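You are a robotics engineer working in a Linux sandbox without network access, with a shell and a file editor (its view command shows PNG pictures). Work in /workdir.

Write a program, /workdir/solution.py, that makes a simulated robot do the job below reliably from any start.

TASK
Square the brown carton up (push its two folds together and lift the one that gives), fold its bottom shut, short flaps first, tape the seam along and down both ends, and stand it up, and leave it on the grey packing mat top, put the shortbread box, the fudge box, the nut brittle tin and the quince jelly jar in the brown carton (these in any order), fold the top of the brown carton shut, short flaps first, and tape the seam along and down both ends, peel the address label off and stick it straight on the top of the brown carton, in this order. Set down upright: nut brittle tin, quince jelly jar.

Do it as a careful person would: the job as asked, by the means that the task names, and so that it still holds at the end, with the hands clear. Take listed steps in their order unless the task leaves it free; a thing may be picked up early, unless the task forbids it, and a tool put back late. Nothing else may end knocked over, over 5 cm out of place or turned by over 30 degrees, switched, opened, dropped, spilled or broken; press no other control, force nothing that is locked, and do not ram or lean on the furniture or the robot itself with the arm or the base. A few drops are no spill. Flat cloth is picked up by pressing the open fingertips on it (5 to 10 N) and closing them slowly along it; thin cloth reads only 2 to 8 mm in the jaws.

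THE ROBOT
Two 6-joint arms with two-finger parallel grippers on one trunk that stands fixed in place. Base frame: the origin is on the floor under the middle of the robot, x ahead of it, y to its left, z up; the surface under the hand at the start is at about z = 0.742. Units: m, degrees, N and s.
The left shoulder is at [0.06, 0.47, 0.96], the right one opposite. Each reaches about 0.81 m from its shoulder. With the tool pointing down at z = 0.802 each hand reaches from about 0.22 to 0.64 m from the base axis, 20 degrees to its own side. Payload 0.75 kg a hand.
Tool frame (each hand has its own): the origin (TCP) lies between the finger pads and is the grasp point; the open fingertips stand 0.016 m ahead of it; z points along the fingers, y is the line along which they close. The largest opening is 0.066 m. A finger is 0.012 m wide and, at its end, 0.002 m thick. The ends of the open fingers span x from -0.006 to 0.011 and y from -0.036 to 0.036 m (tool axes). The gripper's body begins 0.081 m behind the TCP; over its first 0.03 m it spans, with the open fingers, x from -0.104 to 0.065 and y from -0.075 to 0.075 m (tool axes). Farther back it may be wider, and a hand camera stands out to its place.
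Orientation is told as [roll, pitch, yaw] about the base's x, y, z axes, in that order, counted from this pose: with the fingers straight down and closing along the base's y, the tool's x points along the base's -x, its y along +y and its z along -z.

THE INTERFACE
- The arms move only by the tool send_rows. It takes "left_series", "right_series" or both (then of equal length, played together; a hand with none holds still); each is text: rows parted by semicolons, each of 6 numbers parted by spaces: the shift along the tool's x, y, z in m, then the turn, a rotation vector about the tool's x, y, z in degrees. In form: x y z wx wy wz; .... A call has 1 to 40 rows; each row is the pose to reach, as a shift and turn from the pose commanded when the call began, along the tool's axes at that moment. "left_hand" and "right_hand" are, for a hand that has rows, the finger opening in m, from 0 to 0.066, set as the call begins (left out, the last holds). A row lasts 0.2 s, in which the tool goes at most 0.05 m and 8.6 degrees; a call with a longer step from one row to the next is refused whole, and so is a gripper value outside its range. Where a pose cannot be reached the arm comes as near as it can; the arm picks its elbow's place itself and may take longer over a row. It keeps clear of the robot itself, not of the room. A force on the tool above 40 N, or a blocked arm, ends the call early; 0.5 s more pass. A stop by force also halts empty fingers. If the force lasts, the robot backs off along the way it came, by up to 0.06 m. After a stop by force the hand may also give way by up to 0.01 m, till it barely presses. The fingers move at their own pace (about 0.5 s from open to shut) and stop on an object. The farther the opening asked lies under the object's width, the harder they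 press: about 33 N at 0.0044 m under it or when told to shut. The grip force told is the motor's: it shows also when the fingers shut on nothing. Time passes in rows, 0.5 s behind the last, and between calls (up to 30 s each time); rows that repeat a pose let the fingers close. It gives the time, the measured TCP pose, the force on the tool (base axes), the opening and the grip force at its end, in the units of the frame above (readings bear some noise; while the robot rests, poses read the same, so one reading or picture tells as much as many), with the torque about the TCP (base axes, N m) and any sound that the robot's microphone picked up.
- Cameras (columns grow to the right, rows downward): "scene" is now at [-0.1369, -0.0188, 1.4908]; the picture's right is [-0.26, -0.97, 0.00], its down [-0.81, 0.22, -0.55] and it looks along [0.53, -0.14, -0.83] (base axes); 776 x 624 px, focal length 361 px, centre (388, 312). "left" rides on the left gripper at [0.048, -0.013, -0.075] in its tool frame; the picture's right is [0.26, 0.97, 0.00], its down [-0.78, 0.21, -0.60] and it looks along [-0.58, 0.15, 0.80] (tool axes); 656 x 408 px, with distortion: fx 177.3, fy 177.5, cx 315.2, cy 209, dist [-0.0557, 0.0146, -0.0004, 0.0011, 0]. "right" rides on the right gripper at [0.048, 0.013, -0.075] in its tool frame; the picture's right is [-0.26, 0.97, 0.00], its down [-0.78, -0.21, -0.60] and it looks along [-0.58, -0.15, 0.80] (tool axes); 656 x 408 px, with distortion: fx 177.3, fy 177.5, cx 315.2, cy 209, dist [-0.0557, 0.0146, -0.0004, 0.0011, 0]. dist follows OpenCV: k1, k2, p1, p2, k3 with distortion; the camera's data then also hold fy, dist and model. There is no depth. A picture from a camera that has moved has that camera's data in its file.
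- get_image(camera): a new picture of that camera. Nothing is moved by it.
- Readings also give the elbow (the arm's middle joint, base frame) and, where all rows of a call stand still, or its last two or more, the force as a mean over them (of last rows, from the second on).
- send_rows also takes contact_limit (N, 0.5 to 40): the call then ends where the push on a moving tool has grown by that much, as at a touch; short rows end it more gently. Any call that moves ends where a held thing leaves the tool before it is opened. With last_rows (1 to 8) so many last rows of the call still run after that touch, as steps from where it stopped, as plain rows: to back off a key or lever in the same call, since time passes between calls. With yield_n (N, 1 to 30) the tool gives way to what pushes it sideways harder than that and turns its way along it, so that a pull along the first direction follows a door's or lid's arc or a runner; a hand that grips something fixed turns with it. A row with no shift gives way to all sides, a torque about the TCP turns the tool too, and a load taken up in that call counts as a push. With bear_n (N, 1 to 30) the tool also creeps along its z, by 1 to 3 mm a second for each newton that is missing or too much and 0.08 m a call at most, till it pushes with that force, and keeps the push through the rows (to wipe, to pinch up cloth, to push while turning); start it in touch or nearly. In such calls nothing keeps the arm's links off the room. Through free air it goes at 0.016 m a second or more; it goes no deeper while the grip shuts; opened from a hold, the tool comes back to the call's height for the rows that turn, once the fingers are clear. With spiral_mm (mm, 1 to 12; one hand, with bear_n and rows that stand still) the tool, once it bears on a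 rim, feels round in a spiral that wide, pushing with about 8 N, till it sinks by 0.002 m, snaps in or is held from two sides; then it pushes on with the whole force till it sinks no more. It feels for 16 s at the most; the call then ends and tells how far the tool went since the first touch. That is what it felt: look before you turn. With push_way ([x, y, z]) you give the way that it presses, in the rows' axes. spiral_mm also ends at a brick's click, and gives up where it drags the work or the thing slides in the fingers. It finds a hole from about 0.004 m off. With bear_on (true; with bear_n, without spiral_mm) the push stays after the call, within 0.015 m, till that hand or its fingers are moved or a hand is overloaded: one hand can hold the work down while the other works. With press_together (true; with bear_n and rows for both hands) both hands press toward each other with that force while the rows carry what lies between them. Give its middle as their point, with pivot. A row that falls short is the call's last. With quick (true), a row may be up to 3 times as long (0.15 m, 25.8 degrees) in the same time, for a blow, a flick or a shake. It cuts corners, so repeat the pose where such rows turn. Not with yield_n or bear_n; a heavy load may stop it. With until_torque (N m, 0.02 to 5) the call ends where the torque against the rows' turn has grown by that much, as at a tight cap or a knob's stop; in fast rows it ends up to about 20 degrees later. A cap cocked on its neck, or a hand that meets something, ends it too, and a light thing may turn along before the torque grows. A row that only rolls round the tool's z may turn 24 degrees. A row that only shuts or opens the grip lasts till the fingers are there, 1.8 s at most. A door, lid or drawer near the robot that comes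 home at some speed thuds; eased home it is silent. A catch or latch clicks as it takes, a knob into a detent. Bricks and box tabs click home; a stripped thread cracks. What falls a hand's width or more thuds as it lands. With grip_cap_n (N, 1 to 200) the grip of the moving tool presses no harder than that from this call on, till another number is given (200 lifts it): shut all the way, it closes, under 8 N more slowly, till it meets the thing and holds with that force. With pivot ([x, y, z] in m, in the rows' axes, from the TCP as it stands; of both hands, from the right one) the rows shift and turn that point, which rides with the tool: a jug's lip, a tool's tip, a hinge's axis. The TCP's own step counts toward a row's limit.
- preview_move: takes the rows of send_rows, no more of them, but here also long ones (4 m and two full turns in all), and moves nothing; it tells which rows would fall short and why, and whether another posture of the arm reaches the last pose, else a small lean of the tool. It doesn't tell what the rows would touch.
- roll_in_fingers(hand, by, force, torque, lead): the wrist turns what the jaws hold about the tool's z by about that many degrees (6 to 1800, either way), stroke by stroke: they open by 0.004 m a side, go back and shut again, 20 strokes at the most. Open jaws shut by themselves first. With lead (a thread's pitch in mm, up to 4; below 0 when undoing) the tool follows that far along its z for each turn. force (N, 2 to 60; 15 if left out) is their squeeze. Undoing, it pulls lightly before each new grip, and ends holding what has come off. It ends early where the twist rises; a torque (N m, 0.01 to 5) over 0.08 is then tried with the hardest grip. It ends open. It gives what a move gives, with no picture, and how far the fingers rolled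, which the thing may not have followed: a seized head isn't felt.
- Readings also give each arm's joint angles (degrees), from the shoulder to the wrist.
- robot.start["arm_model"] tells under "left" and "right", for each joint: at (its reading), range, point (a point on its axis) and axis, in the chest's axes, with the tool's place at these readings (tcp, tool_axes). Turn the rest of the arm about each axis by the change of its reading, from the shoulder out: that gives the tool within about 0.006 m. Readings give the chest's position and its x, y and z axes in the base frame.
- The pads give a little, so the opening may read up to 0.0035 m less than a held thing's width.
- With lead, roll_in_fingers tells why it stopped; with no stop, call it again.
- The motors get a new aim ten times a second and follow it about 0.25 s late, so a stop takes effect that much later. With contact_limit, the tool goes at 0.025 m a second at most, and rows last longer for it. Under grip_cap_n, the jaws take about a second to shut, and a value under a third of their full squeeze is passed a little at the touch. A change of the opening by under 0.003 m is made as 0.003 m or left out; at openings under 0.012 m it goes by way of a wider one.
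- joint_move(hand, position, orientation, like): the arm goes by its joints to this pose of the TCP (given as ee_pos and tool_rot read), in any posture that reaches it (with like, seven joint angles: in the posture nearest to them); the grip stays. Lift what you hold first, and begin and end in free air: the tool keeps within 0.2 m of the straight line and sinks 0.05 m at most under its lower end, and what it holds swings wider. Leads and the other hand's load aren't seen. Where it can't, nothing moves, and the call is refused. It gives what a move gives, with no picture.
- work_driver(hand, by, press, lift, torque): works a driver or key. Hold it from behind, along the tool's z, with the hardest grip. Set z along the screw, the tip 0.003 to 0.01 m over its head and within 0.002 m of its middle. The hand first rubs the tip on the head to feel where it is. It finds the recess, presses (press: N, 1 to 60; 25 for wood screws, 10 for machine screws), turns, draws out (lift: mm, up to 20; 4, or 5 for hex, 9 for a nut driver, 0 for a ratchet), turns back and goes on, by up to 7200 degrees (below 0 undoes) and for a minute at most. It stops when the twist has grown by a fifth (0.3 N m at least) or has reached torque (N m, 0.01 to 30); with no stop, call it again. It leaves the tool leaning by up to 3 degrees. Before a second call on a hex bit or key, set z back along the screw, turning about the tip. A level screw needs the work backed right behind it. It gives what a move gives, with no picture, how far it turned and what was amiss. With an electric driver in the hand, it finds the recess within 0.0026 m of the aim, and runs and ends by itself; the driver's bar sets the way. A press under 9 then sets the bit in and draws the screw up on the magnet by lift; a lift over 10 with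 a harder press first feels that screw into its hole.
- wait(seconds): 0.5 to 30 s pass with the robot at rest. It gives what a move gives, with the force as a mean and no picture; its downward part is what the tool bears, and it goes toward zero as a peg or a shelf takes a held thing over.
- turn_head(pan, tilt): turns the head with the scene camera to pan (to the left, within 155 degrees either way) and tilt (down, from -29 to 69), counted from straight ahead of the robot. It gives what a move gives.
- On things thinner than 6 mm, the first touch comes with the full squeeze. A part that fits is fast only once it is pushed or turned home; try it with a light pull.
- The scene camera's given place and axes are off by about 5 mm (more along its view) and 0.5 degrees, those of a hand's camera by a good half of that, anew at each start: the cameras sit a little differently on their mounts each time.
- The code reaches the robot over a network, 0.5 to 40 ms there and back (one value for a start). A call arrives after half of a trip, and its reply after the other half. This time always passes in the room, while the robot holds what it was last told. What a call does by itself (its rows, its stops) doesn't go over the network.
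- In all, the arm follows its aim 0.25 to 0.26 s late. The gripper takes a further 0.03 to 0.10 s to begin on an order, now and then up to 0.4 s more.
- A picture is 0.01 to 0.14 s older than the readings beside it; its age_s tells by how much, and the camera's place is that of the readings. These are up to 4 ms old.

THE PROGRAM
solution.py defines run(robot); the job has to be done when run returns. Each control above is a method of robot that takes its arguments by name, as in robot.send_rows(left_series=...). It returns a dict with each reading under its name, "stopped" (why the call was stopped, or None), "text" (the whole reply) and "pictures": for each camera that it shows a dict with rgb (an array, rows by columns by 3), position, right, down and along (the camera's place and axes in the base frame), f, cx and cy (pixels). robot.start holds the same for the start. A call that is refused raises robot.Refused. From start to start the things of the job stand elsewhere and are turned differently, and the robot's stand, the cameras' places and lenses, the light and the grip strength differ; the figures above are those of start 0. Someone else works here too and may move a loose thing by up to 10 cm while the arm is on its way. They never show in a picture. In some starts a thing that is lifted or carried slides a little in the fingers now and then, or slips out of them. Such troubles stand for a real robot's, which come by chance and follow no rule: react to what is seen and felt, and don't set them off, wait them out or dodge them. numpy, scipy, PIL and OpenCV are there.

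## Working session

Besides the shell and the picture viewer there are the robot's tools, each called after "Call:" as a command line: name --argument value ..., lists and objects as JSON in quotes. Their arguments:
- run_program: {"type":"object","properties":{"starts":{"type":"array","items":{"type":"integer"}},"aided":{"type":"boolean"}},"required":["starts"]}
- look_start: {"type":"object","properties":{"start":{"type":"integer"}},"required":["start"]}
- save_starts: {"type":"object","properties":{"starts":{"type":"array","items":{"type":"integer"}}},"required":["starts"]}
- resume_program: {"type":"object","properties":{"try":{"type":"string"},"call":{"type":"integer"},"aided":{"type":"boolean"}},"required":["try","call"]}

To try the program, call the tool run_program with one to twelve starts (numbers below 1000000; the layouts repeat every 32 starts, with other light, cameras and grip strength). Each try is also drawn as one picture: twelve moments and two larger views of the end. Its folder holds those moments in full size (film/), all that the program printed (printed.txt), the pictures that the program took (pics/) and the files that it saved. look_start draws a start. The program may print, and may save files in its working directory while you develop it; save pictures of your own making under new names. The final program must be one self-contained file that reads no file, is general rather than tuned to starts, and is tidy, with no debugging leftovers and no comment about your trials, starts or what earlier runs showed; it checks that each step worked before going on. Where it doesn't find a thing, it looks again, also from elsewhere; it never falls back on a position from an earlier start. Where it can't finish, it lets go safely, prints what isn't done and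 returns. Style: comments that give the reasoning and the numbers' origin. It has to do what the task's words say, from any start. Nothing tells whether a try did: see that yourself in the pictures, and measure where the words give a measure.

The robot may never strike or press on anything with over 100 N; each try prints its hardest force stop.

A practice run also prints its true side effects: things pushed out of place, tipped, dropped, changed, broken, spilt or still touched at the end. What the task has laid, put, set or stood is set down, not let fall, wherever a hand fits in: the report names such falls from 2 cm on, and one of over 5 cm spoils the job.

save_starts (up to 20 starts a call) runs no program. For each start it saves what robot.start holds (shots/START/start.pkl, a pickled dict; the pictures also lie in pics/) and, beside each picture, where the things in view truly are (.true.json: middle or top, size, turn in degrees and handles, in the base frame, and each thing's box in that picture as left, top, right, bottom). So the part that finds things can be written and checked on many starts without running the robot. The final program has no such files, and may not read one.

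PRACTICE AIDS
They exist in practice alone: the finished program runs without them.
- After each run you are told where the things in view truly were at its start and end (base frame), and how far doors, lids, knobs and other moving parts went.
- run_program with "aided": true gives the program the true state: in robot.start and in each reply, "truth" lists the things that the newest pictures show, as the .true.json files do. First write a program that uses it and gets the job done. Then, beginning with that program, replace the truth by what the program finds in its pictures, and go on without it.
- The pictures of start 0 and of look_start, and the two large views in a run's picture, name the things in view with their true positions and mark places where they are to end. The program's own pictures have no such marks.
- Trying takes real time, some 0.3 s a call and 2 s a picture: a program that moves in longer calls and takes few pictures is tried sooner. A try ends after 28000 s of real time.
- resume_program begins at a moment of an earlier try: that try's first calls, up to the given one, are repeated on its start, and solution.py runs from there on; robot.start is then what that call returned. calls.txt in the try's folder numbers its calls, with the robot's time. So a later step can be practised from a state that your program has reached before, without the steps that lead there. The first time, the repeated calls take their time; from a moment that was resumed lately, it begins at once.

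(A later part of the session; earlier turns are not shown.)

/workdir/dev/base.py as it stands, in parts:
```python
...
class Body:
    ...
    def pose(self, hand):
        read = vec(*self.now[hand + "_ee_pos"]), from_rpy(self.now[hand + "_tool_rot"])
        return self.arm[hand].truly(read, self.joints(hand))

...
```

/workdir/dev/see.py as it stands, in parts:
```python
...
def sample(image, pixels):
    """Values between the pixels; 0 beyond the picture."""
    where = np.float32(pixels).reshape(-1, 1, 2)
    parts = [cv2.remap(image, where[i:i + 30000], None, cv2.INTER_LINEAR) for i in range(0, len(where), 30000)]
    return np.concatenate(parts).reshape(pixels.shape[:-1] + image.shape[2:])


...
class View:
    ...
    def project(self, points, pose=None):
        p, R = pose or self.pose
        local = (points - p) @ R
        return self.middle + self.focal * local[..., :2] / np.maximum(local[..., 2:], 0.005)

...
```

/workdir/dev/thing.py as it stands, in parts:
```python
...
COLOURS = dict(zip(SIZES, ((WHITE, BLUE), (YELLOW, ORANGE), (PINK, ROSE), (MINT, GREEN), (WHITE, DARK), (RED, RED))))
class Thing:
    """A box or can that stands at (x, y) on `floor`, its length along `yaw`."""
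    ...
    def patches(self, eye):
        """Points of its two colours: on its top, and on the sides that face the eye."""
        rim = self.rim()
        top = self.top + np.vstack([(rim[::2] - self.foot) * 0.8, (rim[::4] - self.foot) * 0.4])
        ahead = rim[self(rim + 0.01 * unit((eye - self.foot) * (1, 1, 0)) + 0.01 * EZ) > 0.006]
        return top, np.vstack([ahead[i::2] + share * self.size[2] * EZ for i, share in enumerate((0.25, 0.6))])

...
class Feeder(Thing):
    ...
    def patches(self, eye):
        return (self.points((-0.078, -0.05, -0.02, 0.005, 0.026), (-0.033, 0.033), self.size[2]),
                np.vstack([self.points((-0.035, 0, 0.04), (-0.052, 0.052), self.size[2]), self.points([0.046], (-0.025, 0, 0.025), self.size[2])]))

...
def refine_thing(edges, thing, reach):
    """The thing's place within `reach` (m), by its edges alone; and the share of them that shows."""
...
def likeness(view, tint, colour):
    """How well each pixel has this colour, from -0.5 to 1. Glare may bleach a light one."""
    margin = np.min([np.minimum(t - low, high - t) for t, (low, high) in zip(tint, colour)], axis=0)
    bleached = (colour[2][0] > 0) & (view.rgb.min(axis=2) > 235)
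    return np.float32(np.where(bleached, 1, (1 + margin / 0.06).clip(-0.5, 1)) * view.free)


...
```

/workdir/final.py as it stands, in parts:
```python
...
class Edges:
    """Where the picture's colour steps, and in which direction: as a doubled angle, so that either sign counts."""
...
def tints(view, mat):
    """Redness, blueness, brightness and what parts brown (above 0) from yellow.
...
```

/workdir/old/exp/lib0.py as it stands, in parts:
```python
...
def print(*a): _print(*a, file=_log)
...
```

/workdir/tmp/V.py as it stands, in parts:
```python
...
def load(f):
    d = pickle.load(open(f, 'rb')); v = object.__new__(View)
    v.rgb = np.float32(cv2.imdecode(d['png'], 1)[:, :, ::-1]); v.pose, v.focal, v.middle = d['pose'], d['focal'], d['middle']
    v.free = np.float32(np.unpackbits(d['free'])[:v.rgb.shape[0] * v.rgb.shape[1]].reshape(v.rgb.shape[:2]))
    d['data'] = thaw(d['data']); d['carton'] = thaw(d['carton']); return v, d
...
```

```bash
cd /workdir && cat dev/thing.py; python3 tmp/V.py '086_start112/views/0071_thing_qui*'
```

```text
# ---------------------------------------------------------------- goods, label feeder and tape gun

SIZES = {"nut brittle tin": (0.051, 0.051, 0.062), "quince jelly jar": (0.048, 0.048, 0.058),
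         "fudge box": (0.075, 0.05, 0.036), "shortbread box": (0.11, 0.046, 0.04),
         "label feeder": (0.118, 0.12, 0.075), "tape gun": (0.108, 0.108, 0.058)}
GOODS = list(SIZES)[:4]
LIDS = {"nut brittle tin": 0.051, "quince jelly jar": 0.044}

# Colours as ranges of the tints (see there), wide enough for glare and shade.
WHITE, BLUE = ((-0.1, 0.12), (-0.12, 0.1), (0.35, 9)), ((-9, 0.15), (0.1, 9), (-9, 0.2))
YELLOW, ORANGE = ((-0.1, 0.3), (-9, -0.14), (0.28, 9), (-9, -0.03)), ((0.15, 9), (-9, -0.15), (-9, 0.3))
PINK, ROSE = ((0, 0.45), (-0.1, 0.1), (0.25, 9)), ((0.25, 0.6), (-0.2, 0.1), (-9, 0.35))
MINT, GREEN = ((-9, -0.03), (-0.25, 0.05), (0.1, 9)), ((-9, -0.08), (-0.45, 0), (-9, 0.3))
DARK, RED = ((-0.08, 0.1), (-0.1, 0.08), (-9, 0.15)), ((0.45, 9), (-0.22, 0.1), (-9, 0.4))
COLOURS = dict(zip(SIZES, ((WHITE, BLUE), (YELLOW, ORANGE), (PINK, ROSE), (MINT, GREEN), (WHITE, DARK), (RED, RED))))


class Thing:
    """A box or can that stands at (x, y) on `floor`, its length along `yaw`."""

    def __init__(self, name, x=0.0, y=0.0, yaw=0.0, floor=TABLE, lean=0.0):
        self.name, self.foot, self.yaw, self.size = name, vec(x, y, floor), yaw, vec(*SIZES[name])
        self.lean = lean  # about its length, while it is being set down
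        self.round = self.size[0] == self.size[1]
        self.top = self.foot + self.size[2] * EZ

    def at(self, x, y, yaw):
        return type(self)(self.name, x, y, yaw, self.foot[2])

    def points(self, xs, ys, z):
        return self.foot + np.array(list(product(xs, ys, [z]))) @ rz(self.yaw).T

    def yaws(self):
        return [0] if self.round else range(0, 180, 15)

    def __call__(self, points):
        """The thing as an obstacle."""
        x, y, z = np.abs((points - self.foot) @ rz(self.yaw)).T
        half, above = self.size / 2, points[:, 2] - self.top[2]
        return outside(np.hypot(x, y) - half[0], above) if self.round else outside(x - half[0], y - half[1], above)

    def rim(self):
        """Points round its foot."""
        ring = np.array([flat(a) for a in range(0, 360, 15)])
        ring = ring if self.round else (ring * 1.5).clip(-1, 1)
        return self.foot + (ring * self.size / 2) @ rz(self.yaw).T

    def patches(self, eye):
        """Points of its two colours: on its top, and on the sides that face the eye."""
        rim = self.rim()
        top = self.top + np.vstack([(rim[::2] - self.foot) * 0.8, (rim[::4] - self.foot) * 0.4])
        ahead = rim[self(rim + 0.01 * unit((eye - self.foot) * (1, 1, 0)) + 0.01 * EZ) > 0.006]
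        return top, np.vstack([ahead[i::2] + share * self.size[2] * EZ for i, share in enumerate((0.25, 0.6))])

    def edges(self, eye):
        if self.round:
            return circle((self.top, np.eye(3)), LIDS[self.name] / 2)
        return seen_edges(((self.foot + self.top)[None] / 2, rz(self.yaw)[None], self.size[None] / 2), eye, True)

    def azimuths(self, hand):
        """The ways in which the fingers may lean with the jaws across its width, the handiest first."""
        reach = heading(self.foot - SHOULDER[hand])
        return [reach + a for a in (0, 30, -30, 60, -60, 90, -90)] if self.round else [reach + wrap(self.yaw - reach, 180)]

    def grasp(self, azimuth, tilt, roll):
        """High up, so that the gripper's rail stays above the carton's walls."""
        lean = turn(self.lean * flat(self.yaw))
        height = self.size[2] - (0.008 if self.round else 0.004)
        return self.foot + lean[:, 2] * height + abs(sin(self.lean)) * self.size[1] / 2 * EZ, lean @ aim(azimuth, tilt, roll)


LABEL, OVERHANG = vec(0.114, 0.076), 0.024


class Feeder(Thing):
    """The label lies on its top and overhangs the end from which `yaw` points."""

    def yaws(self):
        return range(0, 360, 12)

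    def label(self):
        return self.top - (self.size[0] / 2 + OVERHANG - LABEL[0] / 2) * flat(self.yaw)

    def patches(self, eye):
        return (self.points((-0.078, -0.05, -0.02, 0.005, 0.026), (-0.033, 0.033), self.size[2]),
                np.vstack([self.points((-0.035, 0, 0.04), (-0.052, 0.052), self.size[2]), self.points([0.046], (-0.025, 0, 0.025), self.size[2])]))

    def edges(self, eye):
        body = self.points([0.0045], [0], 0.0365)[0]  # a thin bar stands ahead of it
        return seen_edges((np.array([body, self.label()]), np.array([rz(self.yaw)] * 2),
                           np.array([(0.107, 0.118, 0.073), (*LABEL, 0.001)]) / 2), eye)


# The gun's frame: origin in the roll's middle, x toward the roller, z along the roll's axle.
ROLL_RADIUS, HUB_RADIUS, ROLL_SIDE, AXLE = 0.054, 0.0375, 0.0255, 0.029
HANDLE, HANDLE_HALF = vec(-0.1217, -0.027, 0), vec(0.064, 0.0105, 0.015)
ROLLER, ROLLER_RADIUS = vec(0.103, -0.058, 0), 0.0125
GUN_GRIP = vec(-0.093, -0.027, -0.003)


class Gun(Thing):
    """The tape gun lying on its side, with (x, y) under its roll's middle."""

    mirror = vec(1, 1, 1)

    def yaws(self):
        return range(0, 360, 8)

    def frame(self):
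        return self.foot + AXLE * EZ, rz(self.yaw)

    def __call__(self, points):
        x, y, z = ((points - self.frame()[0]) @ self.frame()[1] * self.mirror).T
        return np.min([super().__call__(points), outside(np.abs(x + 0.037) - 0.155, np.abs(y + 0.027) - 0.012, z - 0.02),
                       outside(np.abs(x - 0.083) - 0.035, np.abs(y + 0.045) - 0.028, z - AXLE)], axis=0)

    def patches(self, eye):
        return (self.points((-0.018, 0, 0.018), (-0.018, 0, 0.018), AXLE + ROLL_SIDE),
                self.points(np.linspace(-0.18, -0.075, 9), [(HANDLE * self.mirror)[1]], AXLE + 0.012))

    def edges(self, eye):
        p, R = self.frame()
        parts = [circle((p + ROLL_SIDE * EZ, R), radius) for radius in (HUB_RADIUS, ROLL_RADIUS)]
        parts.append(seen_edges(((p + R @ (HANDLE * self.mirror))[None], R[None], HANDLE_HALF[None]), eye))
        return [np.vstack(part) for part in zip(*parts)]


class OverturnedGun(Gun):
    mirror = vec(1, -1, 1)


def blank(name):
    return {"label feeder": Feeder, "tape gun": Gun}.get(name, Thing)(name)


def refine_thing(edges, thing, reach):
    """The thing's place within `reach` (m), by its edges alone; and the share of them that shows."""
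    def score(at, coarse=False):
        return edges.along(*thing.at(*at).edges(edges.view.pose[0]), coarse)

    turns = 0 if len(thing.yaws()) == 1 else 3
    grid = np.linspace(-reach, reach, 2 * math.ceil(reach / 0.003) + 1)
    shifts = np.array(list(product(grid, grid, [0])))
    starts = []
    for turned in sorted({-2 * turns, -turns, 0, turns, 2 * turns}):
        points, pieces = thing.at(*thing.foot[:2], thing.yaw + turned).edges(edges.view.pose[0])
        scores = edges.along(points + shifts[:, None], pieces, True)
        starts.append((scores.max(), *(thing.foot + shifts[scores.argmax()])[:2], thing.yaw + turned))
    value, at = climb(score, max(starts)[1:], (0.0015, 0.0015, turns / 2), 0.2)
    return thing.at(*at), value / edges.length(*thing.at(*at).edges(edges.view.pose[0]))


def likeness(view, tint, colour):
    """How well each pixel has this colour, from -0.5 to 1. Glare may bleach a light one."""
    margin = np.min([np.minimum(t - low, high - t) for t, (low, high) in zip(tint, colour)], axis=0)
    bleached = (colour[2][0] > 0) & (view.rgb.min(axis=2) > 235)
    return np.float32(np.where(bleached, 1, (1 + margin / 0.06).clip(-0.5, 1)) * view.free)


def find_thing(view, mat, thing, taken=(), before=None):
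    """Search the table for the thing's two colours, and confirm by its edges. Gives it and a score up to about 1."""
    tint, edges, eye = tints(view, mat), Edges(view), view.pose[0]
    images = [likeness(view, tint, colour) for colour in COLOURS[thing.name]]

    def colour_score(thing, shifts=np.zeros((1, 3))):
        first, second = (sample(image, view.project(points + shifts[:, None])).mean(axis=1) for image, points in zip(images, thing.patches(eye)))
        return (first + second + np.minimum(first, second)) / 3

    def confirmed(guess, reach, bonus=0.0):
        option, shown = refine_thing(edges, guess, reach)
        return option, colour_score(option)[0] / 2 + shown + bonus

    shifts = np.array(list(product(np.arange(-0.21, 0.3, 0.007), np.arange(-0.5, 0.55, 0.007), [0])))
    for solid in taken:
        shifts = shifts[solid(shifts + (*mat[:2], thing.top[2] - 0.02)) > 0.01]
    scores = np.array([colour_score(thing.at(*mat[:2], yaw), shifts) for yaw in thing.yaws()])
    # What is half hidden fits in several ways, so the place where it was `before` counts for more.
    found = [confirmed(before, 0.018, 0.2)] if before else []
    for _ in range(3):
        turned, place = np.unravel_index(scores.argmax(), scores.shape)
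        scores[:, np.linalg.norm(shifts - shifts[place], axis=1) < 0.04] = -1
        found.append(confirmed(thing.at(*(mat + shifts[place])[:2], thing.yaws()[turned]), 0.009))
    return max(found, key=lambda option: option[1])


def gun_close_up():
    """The edges that the holding hand's camera sees: two rings round the hub, the roll's rim and the handle's tail."""
    ring = np.array([flat(angle) for angle in np.linspace(150, 250, 16)])
    tail = np.array([(-0.09, -0.0165, 0.014), (-0.194, -0.0165, 0.014), (-0.194, -0.0342, 0.014), (-0.09, -0.0342, 0.014)])
    parts = [(radius * ring + 0.0253 * EZ, np.cross(EZ, ring)) for radius in (0.0354, 0.0375, 0.0529, 0.0529)]
    parts += [(np.linspace(a, b, 10)[1:-1], np.tile(unit(b - a), (8, 1))) for a, b in zip(tail, tail[1:])]
    points, along = (np.vstack(part) for part in zip(*parts))
    return points, 0.0003 * along


def find_hold(view, prior, count=500):
    """How the gun sits in the hand, and how clearly its edges show there; the view's pose is in tool axes.

    The narrow fingers let it slip, pivot about the jaws' line and rock between them. A millimetre moves
    the roll by several pixels, so a crowd of guesses is bred, on a small picture first.
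    """
    points, pieces = gun_close_up()
    random = np.random.default_rng(0)
    spread = vec(0.005, 0.0008, 0.004, 5, 6, 0.6)
    start = np.r_[prior[0], Rotation.from_matrix(prior[1] @ aim(0, 0, 180).T).as_euler("ZYX", degrees=True)] * (1, 0, 1, 0, 1, 0) + (0, -0.026, 0, 0, 0, 0)

    def holds(crowd):
        return crowd[..., :3], Rotation.from_euler("ZYX", crowd[..., 3:], degrees=True).as_matrix() @ aim(0, 0, 180)

    def look_at(crowd):
        p, R = holds(crowd)
        at = (points - p[:, None]) @ R
        return edges.showing(at, pieces @ R, coarse)[0].mean(axis=1), sample(edges.view.free, edges.view.project(at)).mean(axis=1)

    def score(crowd):
        # An edge in view that does not show counts against a guess.
        shown, in_view = look_at(crowd)
        return shown / (0.1 if coarse else 0.3) - 0.35 * in_view - 0.004 * (((crowd - start) / spread) ** 2).sum(axis=1)

    crowd = start + spread * random.normal(size=(count, 6))
    for shrink, coarse in ((6, True), (3, True), (1, True), (1, False)):
        edges = Edges(view.shrunk(shrink))
        scores = score(crowd)
        for _ in range(10):
            a, b, c = crowd[random.integers(count, size=(3, count))]
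            young = a + random.uniform(0, 0.8, (count, 1)) * (b - c) + 0.01 * spread * random.normal(size=(count, 6))
            crowd, scores = np.vstack([crowd, young]), np.r_[scores, score(young)]
            fittest = np.argsort(-scores)[:count]
            crowd, scores = crowd[fittest], scores[fittest]
    shown, in_view = look_at(crowd[:1])
    return holds(crowd[0]), shown[0] / max(0.5, in_view[0])
```

View /workdir/tmp/m.png

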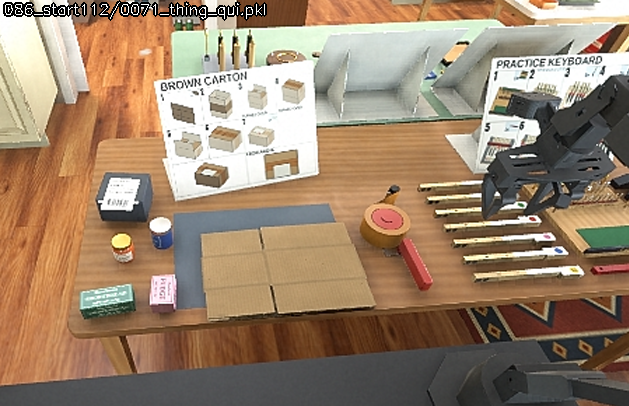

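```bash
cd /workdir && cat tmp/c9.py; sed -n '/^def tints/,/^def /p' dev/find.py dev/see.py; ls tmp/*.py | tr '\n' ' '; ls runs/*/views/*thing_qui* | wc -l
```

```text
exec(open('/workdir/tmp/V.py').read().split("if __name__")[0])
def body(f):
    m=pickle.load(open(f,'rb')); b=object.__new__(Body); vars(b).update(thaw(m['body'])); return b
def tints(view, mat):
    """Redness, blueness, brightness and what parts brown (above 0) from yellow.

    They are logarithms, counted from the mat's grey so as to be free of the light and the camera.
    """
    logs = np.log(blur(view.rgb, 0.8) + 8)
    spots = vec(*mat[:2], MAT) + np.array([(x, y, 0) for x in np.linspace(-0.145, 0.145, 30) for y in np.linspace(-0.205, 0.205, 40)])
    pixels = view.project(spots)
    found = sample(logs, pixels)[sample(view.free, pixels) > 0.99]
    warm = found[:, 0] - found[:, 2]
    r, g, b = np.moveaxis(logs - np.median(found[warm < np.percentile(warm, 6) + 0.15], axis=0), 2, 0)
    return r - g, b - g, g, r - g + 0.4 * (b - g)


def without_tape(view, carton, spots):
tmp/D.py tmp/L.py tmp/S.py tmp/V.py tmp/a1.py tmp/a2.py tmp/a3.py tmp/a4.py tmp/a5.py tmp/an1.py tmp/an2.py tmp/an3.py tmp/an4.py tmp/c1.py tmp/c10.py tmp/c11.py tmp/c12.py tmp/c2.py tmp/c3.py tmp/c4.py tmp/c5.py tmp/c6.py tmp/c7.py tmp/c8.py tmp/c9.py tmp/cal1.py tmp/cal2.py tmp/col1.py tmp/d1.py tmp/d2.py tmp/d3.py tmp/d4.py tmp/e1.py tmp/e2.py tmp/e3.py tmp/e4.py tmp/ed.py tmp/f1.py tmp/f2.py tmp/f3.py tmp/f4.py tmp/faces.py tmp/fc.py tmp/g1.py tmp/g2.py tmp/g3.py tmp/g4.py tmp/gun1.py tmp/h.py tmp/h2.py tmp/h3.py tmp/h4.py tmp/job3_keep.py tmp/k1.py tmp/k2.py tmp/k3.py tmp/k4.py tmp/k5.py tmp/lay.py tmp/lay2.py tmp/mont.py tmp/p.py tmp/q.py tmp/r1.py tmp/r2.py tmp/s1.py tmp/s2.py tmp/scan.py tmp/t.py tmp/t1.py tmp/t2.py tmp/t3.py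 tmp/t4.py tmp/t5.py tmp/tile.py 487
```

```bash
cd /workdir && cat dev/find.py
```

```text
# ---------------------------------------------------------------- finding things

# A block's twelve edges: the two axes whose faces meet there, the signs of these faces, the edge's own axis.
BLOCK_EDGES = np.array([(a, b, sa, sb, 3 - a - b) for a, b in ((0, 1), (0, 2), (1, 2)) for sa in (1, -1) for sb in (1, -1)])


def seen_edges(blocks, eye, ridges=False):
    """Points on the blocks' unhidden outlines, and the piece of edge that each stands for."""
    middles, axes, halves = blocks
    local = np.einsum("bi,bij->bj", eye - middles, axes)
    a, b, sa, sb, c = BLOCK_EDGES.T
    first, second = local[:, a] * sa > halves[:, a], local[:, b] * sb > halves[:, b]
    block, edge = np.nonzero((first | second if ridges else first ^ second) & (halves[:, c] > BOARD))
    arms = (axes * halves[:, None]).transpose(0, 2, 1)
    run = arms[block, c[edge]]
    points = middles[block] + arms[block, a[edge]] * sa[edge, None] + arms[block, b[edge]] * sb[edge, None]
    points = (points[:, None] + np.linspace(-0.9, 0.9, 10)[:, None] * run[:, None]).reshape(-1, 3)
    rays = (points - eye) @ axes
    near, far = ((sign * np.sign(rays) * (halves[:, None] - 0.0002) - local[:, None]) / (rays + 1e-12) for sign in (-1, 1))
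    seen = ~(near.max(axis=2) < np.minimum(far.min(axis=2), 1)).any(axis=0)
    return points[seen], np.repeat(run / 5, 10, axis=0)[seen]


class Edges:
    """Where the picture's colour steps, and in which direction: as a doubled angle, so that either sign counts."""

    def __init__(self, view):
        self.view = view
        r, g, b = np.moveaxis(np.log(blur(view.rgb, 0.6) + 20), 2, 0)
        # Card and wood differ more in hue than in brightness, and hue is grainier.
        dy, dx = np.gradient(np.array([g, blur(2.5 * (r - g), 0.7), blur(1.5 * (b - g), 0.7)]), axis=(1, 2))
        size = np.sqrt((dx ** 2 + dy ** 2).sum(axis=0))
        field = np.dstack([(dx ** 2 - dy ** 2).sum(axis=0), (2 * dx * dy).sum(axis=0)]) / ((size + 1e-6) * (size + 0.1))[..., None]
        # Taking off the local mean leaves nothing of the wood's grain.
        self.fine, self.coarse = ((blur(field, sigma) - blur(field, 5)) * view.free[..., None] for sigma in (0.5, 1.8))

    def showing(self, points, pieces, coarse=False):
        """How clearly each piece of edge shows, and its length in pixels."""
        pixels = self.view.project(points)
        u, v = np.moveaxis(self.view.project(points + pieces) - pixels, -1, 0)
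        field = sample(self.coarse if coarse else self.fine, pixels)
        return (field[..., 0] * (v * v - u * u) - 2 * field[..., 1] * u * v) / (u * u + v * v + 1e-12), np.hypot(u, v)

    def along(self, points, pieces, coarse=False):
        """The length (pixels) of these pieces of edge, weighted by how clearly each shows."""
        return np.multiply(*self.showing(points, pieces, coarse)).sum(axis=-1)

    def length(self, points, pieces):
        """The length (pixels) of as much of these pieces as is in view."""
        pixels = self.view.project(points)
        return np.linalg.norm(self.view.project(points + pieces) - pixels, axis=1) @ sample(self.view.free, pixels).clip(0.3)


def card_evidence(view, mat):
    """1 where something warm covers the mat, -1 on all that is grey or cool, 0 on what may be wood."""
    on_mat = np.zeros(view.free.shape, np.uint8)
    cv2.fillConvexPoly(on_mat, cv2.convexHull(np.int32(view.project(mat_edges(*mat)[0]).round())), 1)
    on_mat = cv2.erode(on_mat, np.ones((3, 3), np.uint8)) > 0
    warm = warmth(view, 0.7)
    evidence = ((warm - np.percentile(warm[on_mat & (view.free > 0)], 6) - 0.35) / 0.15).clip(-1, 1)
    return np.where(on_mat, evidence, np.minimum(evidence, 0))


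def find_carton(view, mat, guesses, reach=0.1, turns=range(-30, 31, 6), skews=(0, -14, 14)):
    """From guesses at how the carton stands and is folded: the best fit, and the share of its edges that show."""
    edges, eye = Edges(view), view.pose[0]
    stencil = Stencil(view, card_evidence(view, mat), guesses[0].centre, 0.4)

    def score(carton, guess, coarse=True):
        # Edges that do not show count against a fit. A flap seen edge on or face on shows little of its angle, so straying from the guess costs too.
        blocks = carton.boards()
        outlines = seen_edges(blocks, eye)
        return (edges.along(*outlines, coarse) * (2.2 if coarse else 1) - 0.2 * edges.length(*outlines) + 0.06 * stencil.cover(vertices(*blocks))
                - 0.5 * np.abs(carton.flaps - guess.flaps).sum() - 0.3 * abs(carton.skew - guess.skew))

    def swinging(guess):
        return guess.upright and not guess.strips

    def varied(carton, by):
        # No flap stays more than 62 degrees outward.
        return carton.but(centre=carton.centre + (*by[:2], 0), R=rz(by[2]) @ carton.R, skew=abs(carton.skew + by[3]),
                          flaps=(carton.flaps + (*by[4:], 0, 0, 0, 0)).clip(-62)).grounded()

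    def refined(carton, guess, steps, finest, coarse=True):
        return varied(carton, climb(lambda by: score(varied(carton, by), guess, coarse), np.zeros(8), steps, finest)[1])

    grid = np.arange(-reach, reach + 0.001, 0.007)
    shifts = np.array([(x, y, 0) for x in grid for y in grid if math.hypot(x, y) <= reach])
    fits = []
    for guess in guesses:
        peaks = []
        # Until an end is shut, the walls may lean otherwise than guessed.
        loose = guess.flaps[[0, 4]].max() < 60
        for turned, skewed in product(turns, [by for by in skews if by == 0 or loose and 15 < guess.skew + by < 110]):
            points, pieces = seen_edges(varied(guess, vec(0, 0, turned, skewed, 0, 0, 0, 0)).boards(), eye)
            scores = edges.along(points[::2] + shifts[:, None], pieces[::2], True)
            for _ in range(3):
                best = shifts[scores.argmax()]
                peaks.append(varied(guess, vec(*best[:2], turned, skewed, 0, 0, 0, 0)))
                scores[np.linalg.norm(shifts - best, axis=1) < 0.02] = -np.inf
        for carton in [guess] + sorted(peaks, key=lambda peak: -score(peak, guess))[:3]:
            carton = refined(carton, guess, (0.004, 0.004, 2, 4, 0, 0, 0, 0), 0.5)
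            for i in range(4 * swinging(guess)):
                carton = max((carton.folded(max(-62, carton.flaps[i] + by), i) for by in range(-48, 49, 6)), key=lambda option: score(option, guess))
            fits.append((refined(carton, guess, (0.004, 0.004, 2, 4, *[5 * swinging(guess)] * 4), 0.5), guess))
    carton, guess = max(fits, key=lambda fit: score(*fit) - 150 * np.linalg.norm(fit[0].centre - fit[1].centre))
    carton = refined(carton, guess, (0.002, 0.002, 1, 2, *[3 * swinging(guess)] * 4), 0.2, False)
    for i in np.flatnonzero(guess.flaps[:4] < -30):
        # Seen face on, a spread flap looks the same at two angles.
        if all(abs(pose.flap(i)[2] @ unit(eye - pose.flap(i)[0])) > cos(30) for pose in (guess, carton)):
            carton = carton.folded(guess.flaps[i], i)
    outlines = seen_edges(carton.boards(), eye)
    return carton, edges.along(*outlines) / edges.length(*outlines)


def circle(pose, radius, count=36):
    """Points round a circle in a frame's x-y plane, and the piece of edge that each stands for."""
    ring = np.array([flat(angle) for angle in np.arange(count) * 360 / count])
    return pose[0] + radius * ring @ pose[1].T, 2 * math.pi * radius / count * np.cross(EZ, ring) @ pose[1].T


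def tints(view, mat):
    """Redness, blueness, brightness and what parts brown (above 0) from yellow.

    They are logarithms, counted from the mat's grey so as to be free of the light and the camera.
    """
    logs = np.log(blur(view.rgb, 0.8) + 8)
    spots = vec(*mat[:2], MAT) + np.array([(x, y, 0) for x in np.linspace(-0.145, 0.145, 30) for y in np.linspace(-0.205, 0.205, 40)])
    pixels = view.project(spots)
    found = sample(logs, pixels)[sample(view.free, pixels) > 0.99]
    warm = found[:, 0] - found[:, 2]
    r, g, b = np.moveaxis(logs - np.median(found[warm < np.percentile(warm, 6) + 0.15], axis=0), 2, 0)
    return r - g, b - g, g, r - g + 0.4 * (b - g)


def without_tape(view, carton, spots):
    """Those spots (point, normal) along the seam at which the view shows no tape.

    On a wall tape is warmer than the card beside it by 0.5, card by less than 0.1. On the lid glare
    can take the difference down to 0.035, but there a bare seam shows as a dark line.
    """
    logs, across = np.log(blur(view.rgb, 0.7) + 8), np.cross(carton.lid()[1], EZ)

    def taped(point, normal):
        def colours(offsets):
            pixels = view.project(point + offsets[:, None, None] * across + np.outer((-0.003, 0, 0.003), np.cross(across, normal)))
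            return sample(logs, pixels).mean(axis=1)[sample(view.free, pixels).min(axis=1) > 0.99]

        seam, beside = colours(np.linspace(-0.012, 0.012, 17)), colours(vec(-0.042, -0.038, -0.034, 0.034, 0.038, 0.042))
        if len(seam) < 4 + 8 * normal[2] or len(beside) < 2 or unit(view.pose[0] - point) @ normal < 0.25:
            return False
        r, g, b = np.median(seam, axis=0) - beside.mean(axis=0)
        line = np.median(seam[:, 1]) - seam[:, 1].min()
        return np.linalg.norm((r - g, b - g, g)) > 0.012 + line if normal[2] else r - b > 0.2

    return [spot for spot in spots if not taped(*spot)]
```

```bash
cd /workdir && cat tmp/V.py | head -60; cat > tmp/j1.py <<'E'
exec(open('/workdir/tmp/c9.py').read())
import glob
d,view=None,None
r=load('/workdir/runs/086_start112/views/0071_thing_qui.pkl')
print(type(r), [type(x) for x in r] if isinstance(r,tuple) else r.keys())
E
python3 tmp/j1.py
```

```text
import os, sys, glob
os.makedirs('/workdir/tmp/v', exist_ok=True); CWD = os.getcwd(); os.chdir('/workdir/tmp/v')
for _f in 'base carton see find thing dbg steps pack main'.split() + os.environ.get('EXTRA', '').split():
    exec(compile(open('/workdir/dev/%s.py' % _f).read(), _f, 'exec'))
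os.chdir('/workdir')
def load(f):
    d = pickle.load(open(f, 'rb')); v = object.__new__(View)
    v.rgb = np.float32(cv2.imdecode(d['png'], 1)[:, :, ::-1]); v.pose, v.focal, v.middle = d['pose'], d['focal'], d['middle']
    v.free = np.float32(np.unpackbits(d['free'])[:v.rgb.shape[0] * v.rgb.shape[1]].reshape(v.rgb.shape[:2]))
    d['data'] = thaw(d['data']); d['carton'] = thaw(d['carton']); return v, d
def picture(v, box=None, scale=2, cartons=(), points=()):
    im = cv2.resize(np.uint8(v.rgb[:, :, ::-1]), None, fx=scale, fy=scale, interpolation=cv2.INTER_CUBIC)
    for c, col in zip(cartons, ((0, 255, 0), (255, 0, 255), (255, 255, 0))):
        for p in v.project(seen_edges(c.boards(), v.pose[0])[0]): cv2.circle(im, tuple(np.int32((p + .5) * scale).tolist()), 1, col, -1)
    for p in points: cv2.circle(im, tuple(np.int32((v.project(p) + .5) * scale).tolist()), 1, (255, 0, 0), -1)
    return im if box is None else im[int(box[1] * scale):int(box[3] * scale), int(box[0] * scale):int(box[2] * scale)]
def sheet(ims, cols, names=None, out='/workdir/tmp/m.png'):
    h, w = max(i.shape[0] for i in ims), max(i.shape[1] for i in ims); S = np.zeros((h * -(-len(ims) // cols), w * cols, 3), np.uint8)
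    for k, i in enumerate(ims):
        y, x = k // cols * h, k % cols * w; S[y:y + i.shape[0], x:x + i.shape[1]] = i
        if names: cv2.putText(S, str(names[k]), (x + 3, y + 14), 0, .5, (0, 0, 0), 3); cv2.putText(S, str(names[k]), (x + 3, y + 14), 0, .5, (255, 255, 255), 1)
    cv2.imwrite(out, S)
if __name__ == '__main__':
    fs = [f for p in sys.argv[1:] for f in sorted(glob.glob('/workdir/runs/' + p))]; ims = []
    for f in fs:
        v, d = load(f); ims.append(picture(v, (230, 130, 680, 420), 1.4) if v.rgb.shape[1] > 700 else picture(v, None, 0.96))
    sheet(ims, 2 if len(ims) > 1 else 1, [f.split('runs/')[1].replace('views/', '') for f in fs])
<class 'tuple'> [<class '__main__.View'>, <class 'dict'>]
```

```bash
cd /workdir && cat > tmp/j1.py <<'E'
exec(open('/workdir/tmp/c9.py').read())
view,d=load('/workdir/runs/086_start112/views/0071_thing_qui.pkl')
mat=d['mat']; tint=tints(view,mat); eye=view.pose[0]
x=d['truth']['quince jelly jar']; t=Thing('quince jelly jar',*x['centre'][:2]); f=d['data'][0]
ims=[likeness(view,tint,c) for c in COLOURS[t.name]]
for th in (t,f):
    print(th.foot, refine_thing(Edges(view),th,0.009)[1])
    for im,p in zip(ims,th.patches(eye)):
        px=view.project(p); print(sample(im,px).mean().round(2), [np.percentile(sample(np.float32(k),px),(10,50,90)).round(2) for k in tint])
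cv2.imwrite('/workdir/tmp/m.png', np.hstack([np.uint8((im+.5)/1.5*255) for im in ims]))
E
python3 tmp/j1.py
```

```text
[0.522 0.167 0.74 ] 0.6317695623279878
0.95 [array([0.14, 0.17, 0.2 ]), array([-0.65, -0.6 , -0.52]), array([0.45, 0.49, 0.62]), array([-0.11, -0.07, -0.03])]
0.87 [array([0.23, 0.31, 0.53]), array([-0.43, -0.25, -0.2 ]), array([-0.02,  0.12,  0.28]), array([0.15, 0.22, 0.36])]
[ 0.7321 -0.3235  0.74  ] 0.23495156723882138
0.58 [array([0.09, 0.09, 0.12]), array([-0.13, -0.1 , -0.09]), array([0.52, 0.62, 0.65]), array([0.05, 0.05, 0.07])]
1.0 [array([0.36, 0.36, 0.38]), array([-0.46, -0.43, -0.42]), array([-0.04,  0.04,  0.1 ]), array([0.19, 0.19, 0.2 ])]
```

View /workdir/tmp/m.png

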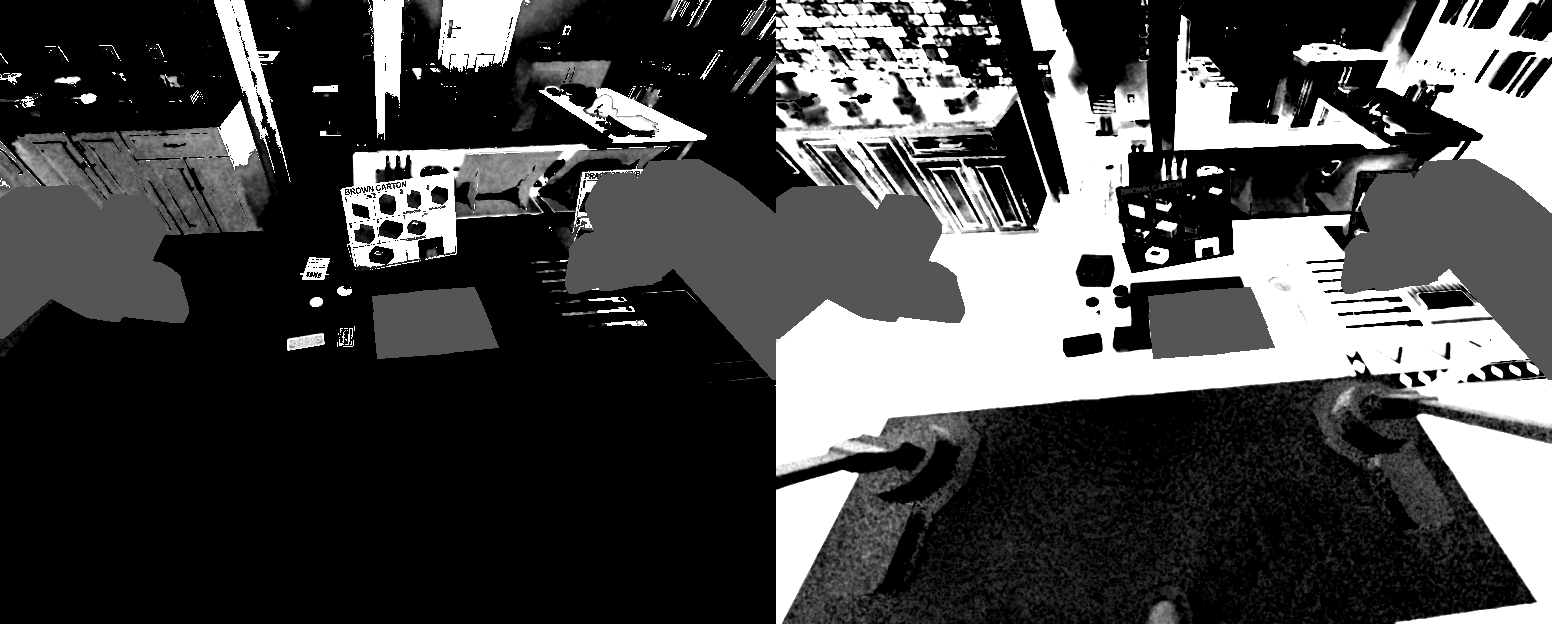

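```bash
cd /workdir && ./lg 126 'MARK 7' 48 170; ./lg 126 'MARK 3' 16 170;  ./lg 106 'MARK 3' 12 170; grep -n "^9[01] \|^ *9[01]\b" runs/086_start99/calls.txt | cut -c1-900; sed -n '84,93p' runs/086_start99/calls.txt | cut -c1-260
```

```text
== runs/086_start126
=== MARK 7 open its top call 379 t 628 real 1202
PLACE room 11 nr 0 c[446 -134 794] yaw158 zt0 sk90 f[1 3 -3 -1 90 90 90 90]
l spread_a_flap room 13 [25, 0, 0] [61 48 33 1 74 -2] 
r spread_a_flap room 11 [15, 0, 0] [33 30 63 -1 72 2] 
jump right 1 .005 .005
#382 SEE c[444 -134 794] yaw158 zt0 sk94 f[1 3 -3 -0 90 90 90 90] shown .25 err[-3 1 -0 1 1] f[1 2 -4 -1]
#386 out c[440 -137 794] yaw155 zt0 sk93 f[0 -103 1 -105 90 99 90 99] | l e[-2 4 -8] F[1 -2 6] w0 r e[-2 -4 -5] F[-2 -2 4] w0
#391 SEE c[442 -132 794] yaw156 zt0 sk92 f[4 -55 -5 -54 90 90 90 90] shown .28 err[-2 1 -0 1 -0] f[3 48 -5 51]
--- sub 7 call 392 t 654 real 1243
PLACE room 14 nr 0 c[442 -132 794] yaw156 zt0 sk92 f[4 -55 -5 -54 90 90 90 90]
l spread_a_flap room 16 [35, 0, 0] [55 48 36 -2 61 3] 
r spread_a_flap room 14 [15, 40, 180] [33 12 90 11 67 133] 
#395 SEE c[443 -131 794] yaw158 zt0 sk92 f[3 -56 -5 -54 90 90 90 90] shown .27 err[0 2 -0 1 -1] f[2 -0 -6 3]
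#398 out c[441 -139 794] yaw156 zt0 sk93 f[-105 -56 -100 -57 90 99 90 98] | l e[-1 7 -10] F[3 -1 6] w0 r e[-1 -2 -3] F[0 0 7] w0
#403 SEE c[441 -136 794] yaw156 zt0 sk93 f[17 -55 -49 -54 90 90 90 90] shown .32 err[-1 -0 -0 -0 0] f[122 0 5 3]
--- sub 7 call 404 t 681 real 1284
=== MARK 8 pack the goods call 405 t 682 real 1285
r carry_the_carton room 23 [0, 0, 1, 0] [41 28 64 7 73 -116] 
#407 SEE c[441 -136 794] yaw156 zt0 sk93 f[17 -55 -49 -54 90 90 90 90] shown .30 err[-1 0 -0 0 0] f[73 0 5 3]
#408 astride c[441 -140 794] yaw156 zt0 sk93 f[-57 -56 -54 -57 90 99 90 98] | r e[-1 -1 -1] F[1 1 2] w50
#409 grip c[441 -140 794] yaw156 zt0 sk93 f[-57 -56 -54 -57 90 99 90 98] | r e[-2 -0 -4] F[-1 0 1] w0
STUCK 409 pack the goods the right hand missed the flap
heard snap
#415 SEE c[441 -136 794] yaw156 zt0 sk93 f[17 -55 -49 -54 90 90 90 90] shown .32 err[-1 -0 -0 -0 0] f[73 0 5 3]
#416 thing nut brittle tin [457 45 52] score 1.10 err[-0 1 0]
#416 thing quince jelly jar [484 124 0] score 1.24 err[-0 -1 0]
#416 thing fudge box [337 12 39] score .91 err[-0 0 -0]
#416 thing shortbread box [376 104 -1] score 1.03 err[0 1 1]
#416 thing label feeder [606 54 0] score 1.09 err[-1 1 0]
#416 thing tape gun [518 -544 6] score 1.06 err[-3 1 1]
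r carry_the_carton room 23 [0, 0, 1, 0] [41 28 64 7 73 -116] 
#418 SEE c[441 -136 794] yaw156 zt0 sk93 f[17 -55 -50 -54 90 90 90 90] shown .30 err[-1 1 -0 0 0] f[73 0 4 3]
#419 astride c[441 -140 794] yaw156 zt0 sk93 f[-57 -56 -54 -57 90 99 90 98] | r e[1 -2 -2] F[-0 -0 1] w50
#420 grip c[441 -140 794] yaw156 zt0 sk93 f[-57 -56 -54 -57 90 99 90 98] | r e[0 -1 -4] F[-0 -0 1] w0
STUCK 420 pack the goods the right hand missed the flap
#426 SEE c[441 -136 794] yaw156 zt0 sk93 f[17 -55 -49 -54 90 90 90 90] shown .32 err[-1 -0 -0 -0 0] f[73 0 5 3]
#427 thing nut brittle tin [457 45 52] score 1.09 err[-0 1 0]
#427 thing quince jelly jar [484 124 0] score 1.26 err[-1 -1 0]
#427 thing fudge box [337 12 39] score .91 err[-0 0 -0]
#427 thing shortbread box [376 104 -1] score 1.04 err[1 1 1]
#427 thing label feeder [606 54 0] score 1.09 err[-0 1 0]
#427 thing tape gun [519 -544 6] score 1.06 err[-3 2 1]
r carry_the_carton room 23 [0, 0, 1, 0] [41 28 64 7 73 -116] 
#429 SEE c[441 -136 794] yaw156 zt0 sk93 f[17 -55 -49 -54 90 90 90 90] shown .30 err[-1 0 -0 -0 0] f[73 0 5 3]
#430 astride c[441 -140 794] yaw156 zt0 sk93 f[-57 -56 -54 -57 90 99 90 98] | r e[0 -0 -1] F[1 1 2] w50
#431 grip c[441 -140 794] yaw156 zt0 sk93 f[-57 -56 -54 -57 90 99 90 98] | r e[-0 0 -2] F[-2 -0 2] w0
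STUCK 431 pack the goods the right hand missed the flap
#437 SEE c[441 -136 794] yaw156 zt0 sk93 f[17 -55 -49 -54 90 90 90 90] shown .32 err[-0 -0 -0 -0 0] f[73 0 5 3]
== runs/086_start126
=== MARK 3 stand it bottom up call 134 t 202 real 364
PLACE room 9 nr 0 c[460 -130 867] yaw-95 zt0 sk85 f[0 0 0 0 0 0 0 0]
r carry_the_carton room 11 [2, 25, 1, 20] [71 10 129 -96 60 56] 
jump right 2 .002 .000
#137 SEE c[515 -182 817] yaw-111 zt90 sk75 f[0 0 0 0 0 0 0 0] shown .22 err[8 11 -2 -0 -10] f[0 0 0 0]
STUCK 137 stand it bottom up the carton is not where it was
#143 SEE c[508 -192 820] yaw-111 zt90 sk85 f[0 0 0 0 0 0 0 0] shown .25 err[1 0 0 -0 0] f[0 0 0 0]
#144 thing nut brittle tin [457 44 52] score 1.33 err[0 0 0]
#144 thing quince jelly jar [484 124 0] score 1.23 err[-0 -1 0]
#144 thing fudge box [346 5 51] score 1.09 err[-1 -0 -0]
#144 thing shortbread box [376 104 -1] score 1.03 err[0 1 1]
#144 thing label feeder [606 53 0] score 1.15 err[-1 0 0]
#144 thing tape gun [513 -547 6] score 1.06 err[-3 1 1]
PLACE room 9 nr 0 c[460 -130 867] yaw-95 zt0 sk85 f[0 0 0 0 0 0 0 0]
r carry_the_carton room 11 [2, 25, 1, 20] [71 10 129 -97 60 56] 
jump right 2 .005 .000
== runs/086_start106
=== MARK 3 stand it bottom up call 114 t 167 real 317
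PLACE room 9 nr 5 c[440 -160 867] yaw-95 zt0 sk88 f[0 0 0 0 0 0 0 0]
r carry_the_carton room 13 [2, 15, 1, 20] [75 9 129 -84 69 51] 
jump right 2 .001 .000
#117 SEE c[482 -251 818] yaw-109 zt90 sk102 f[0 0 0 0 0 0 0 0] shown .23 err[-4 -19 -2 1 14] f[0 0 -0 -0]
STUCK 117 stand it bottom up the carton is not where it was
#123 SEE c[485 -232 820] yaw-111 zt90 sk88 f[0 0 0 0 0 0 0 0] shown .26 err[-1 -0 -0 -1 0] f[0 0 -0 -0]
#124 thing nut brittle tin [425 3 0] score 1.27 err[-1 -0 0]
#124 thing quince jelly jar [424 104 0] score 1.23 err[-1 -1 0]
#124 thing fudge box [327 13 152] score 1.05 err[-1 -1 -0]
#124 thing shortbread box [309 126 4] score 1.01 err[-0 -0 -0]
#124 thing label feeder [574 40 -4] score 1.13 err[-0 1 1]
90:90 118.0 s send_rows
91:91 119.8 s send_rows
84 112.1 s send_rows
85 113.4 s send_rows
86 114.7 s send_rows
87 115.5 s send_rows
88 116.2 s send_rows
89 116.9 s send_rows
90 118.0 s send_rows
91 119.8 s send_rows
92 119.8 s get_image
93 121.0 s send_rows
```

```bash
cd /workdir && python3 tmp/V.py '086_start99/views/0082*' '086_start99/views/0092*' && cp tmp/m.png tmp/m1.png; ls runs/086_start126/views | tail -32 | tr '\n' ' '
```

```text
0382_carton.pkl 0391_carton.pkl 0395_carton.pkl 0403_carton.pkl 0407_carton.pkl 0410_stuck_scene.pkl 0415_carton.pkl 0416_thing_fud.pkl 0416_thing_lab.pkl 0416_thing_nut.pkl 0416_thing_qui.pkl 0416_thing_sho.pkl 0416_thing_tap.pkl 0418_carton.pkl 0421_stuck_scene.pkl 0426_carton.pkl 0427_thing_fud.pkl 0427_thing_lab.pkl 0427_thing_nut.pkl 0427_thing_qui.pkl 0427_thing_sho.pkl 0427_thing_tap.pkl 0429_carton.pkl 0432_stuck_scene.pkl 0437_carton.pkl 0438_thing_fud.pkl 0438_thing_lab.pkl 0438_thing_nut.pkl 0438_thing_qui.pkl 0438_thing_sho.pkl 0438_thing_tap.pkl 0442_stuck_scene.pkl 
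```

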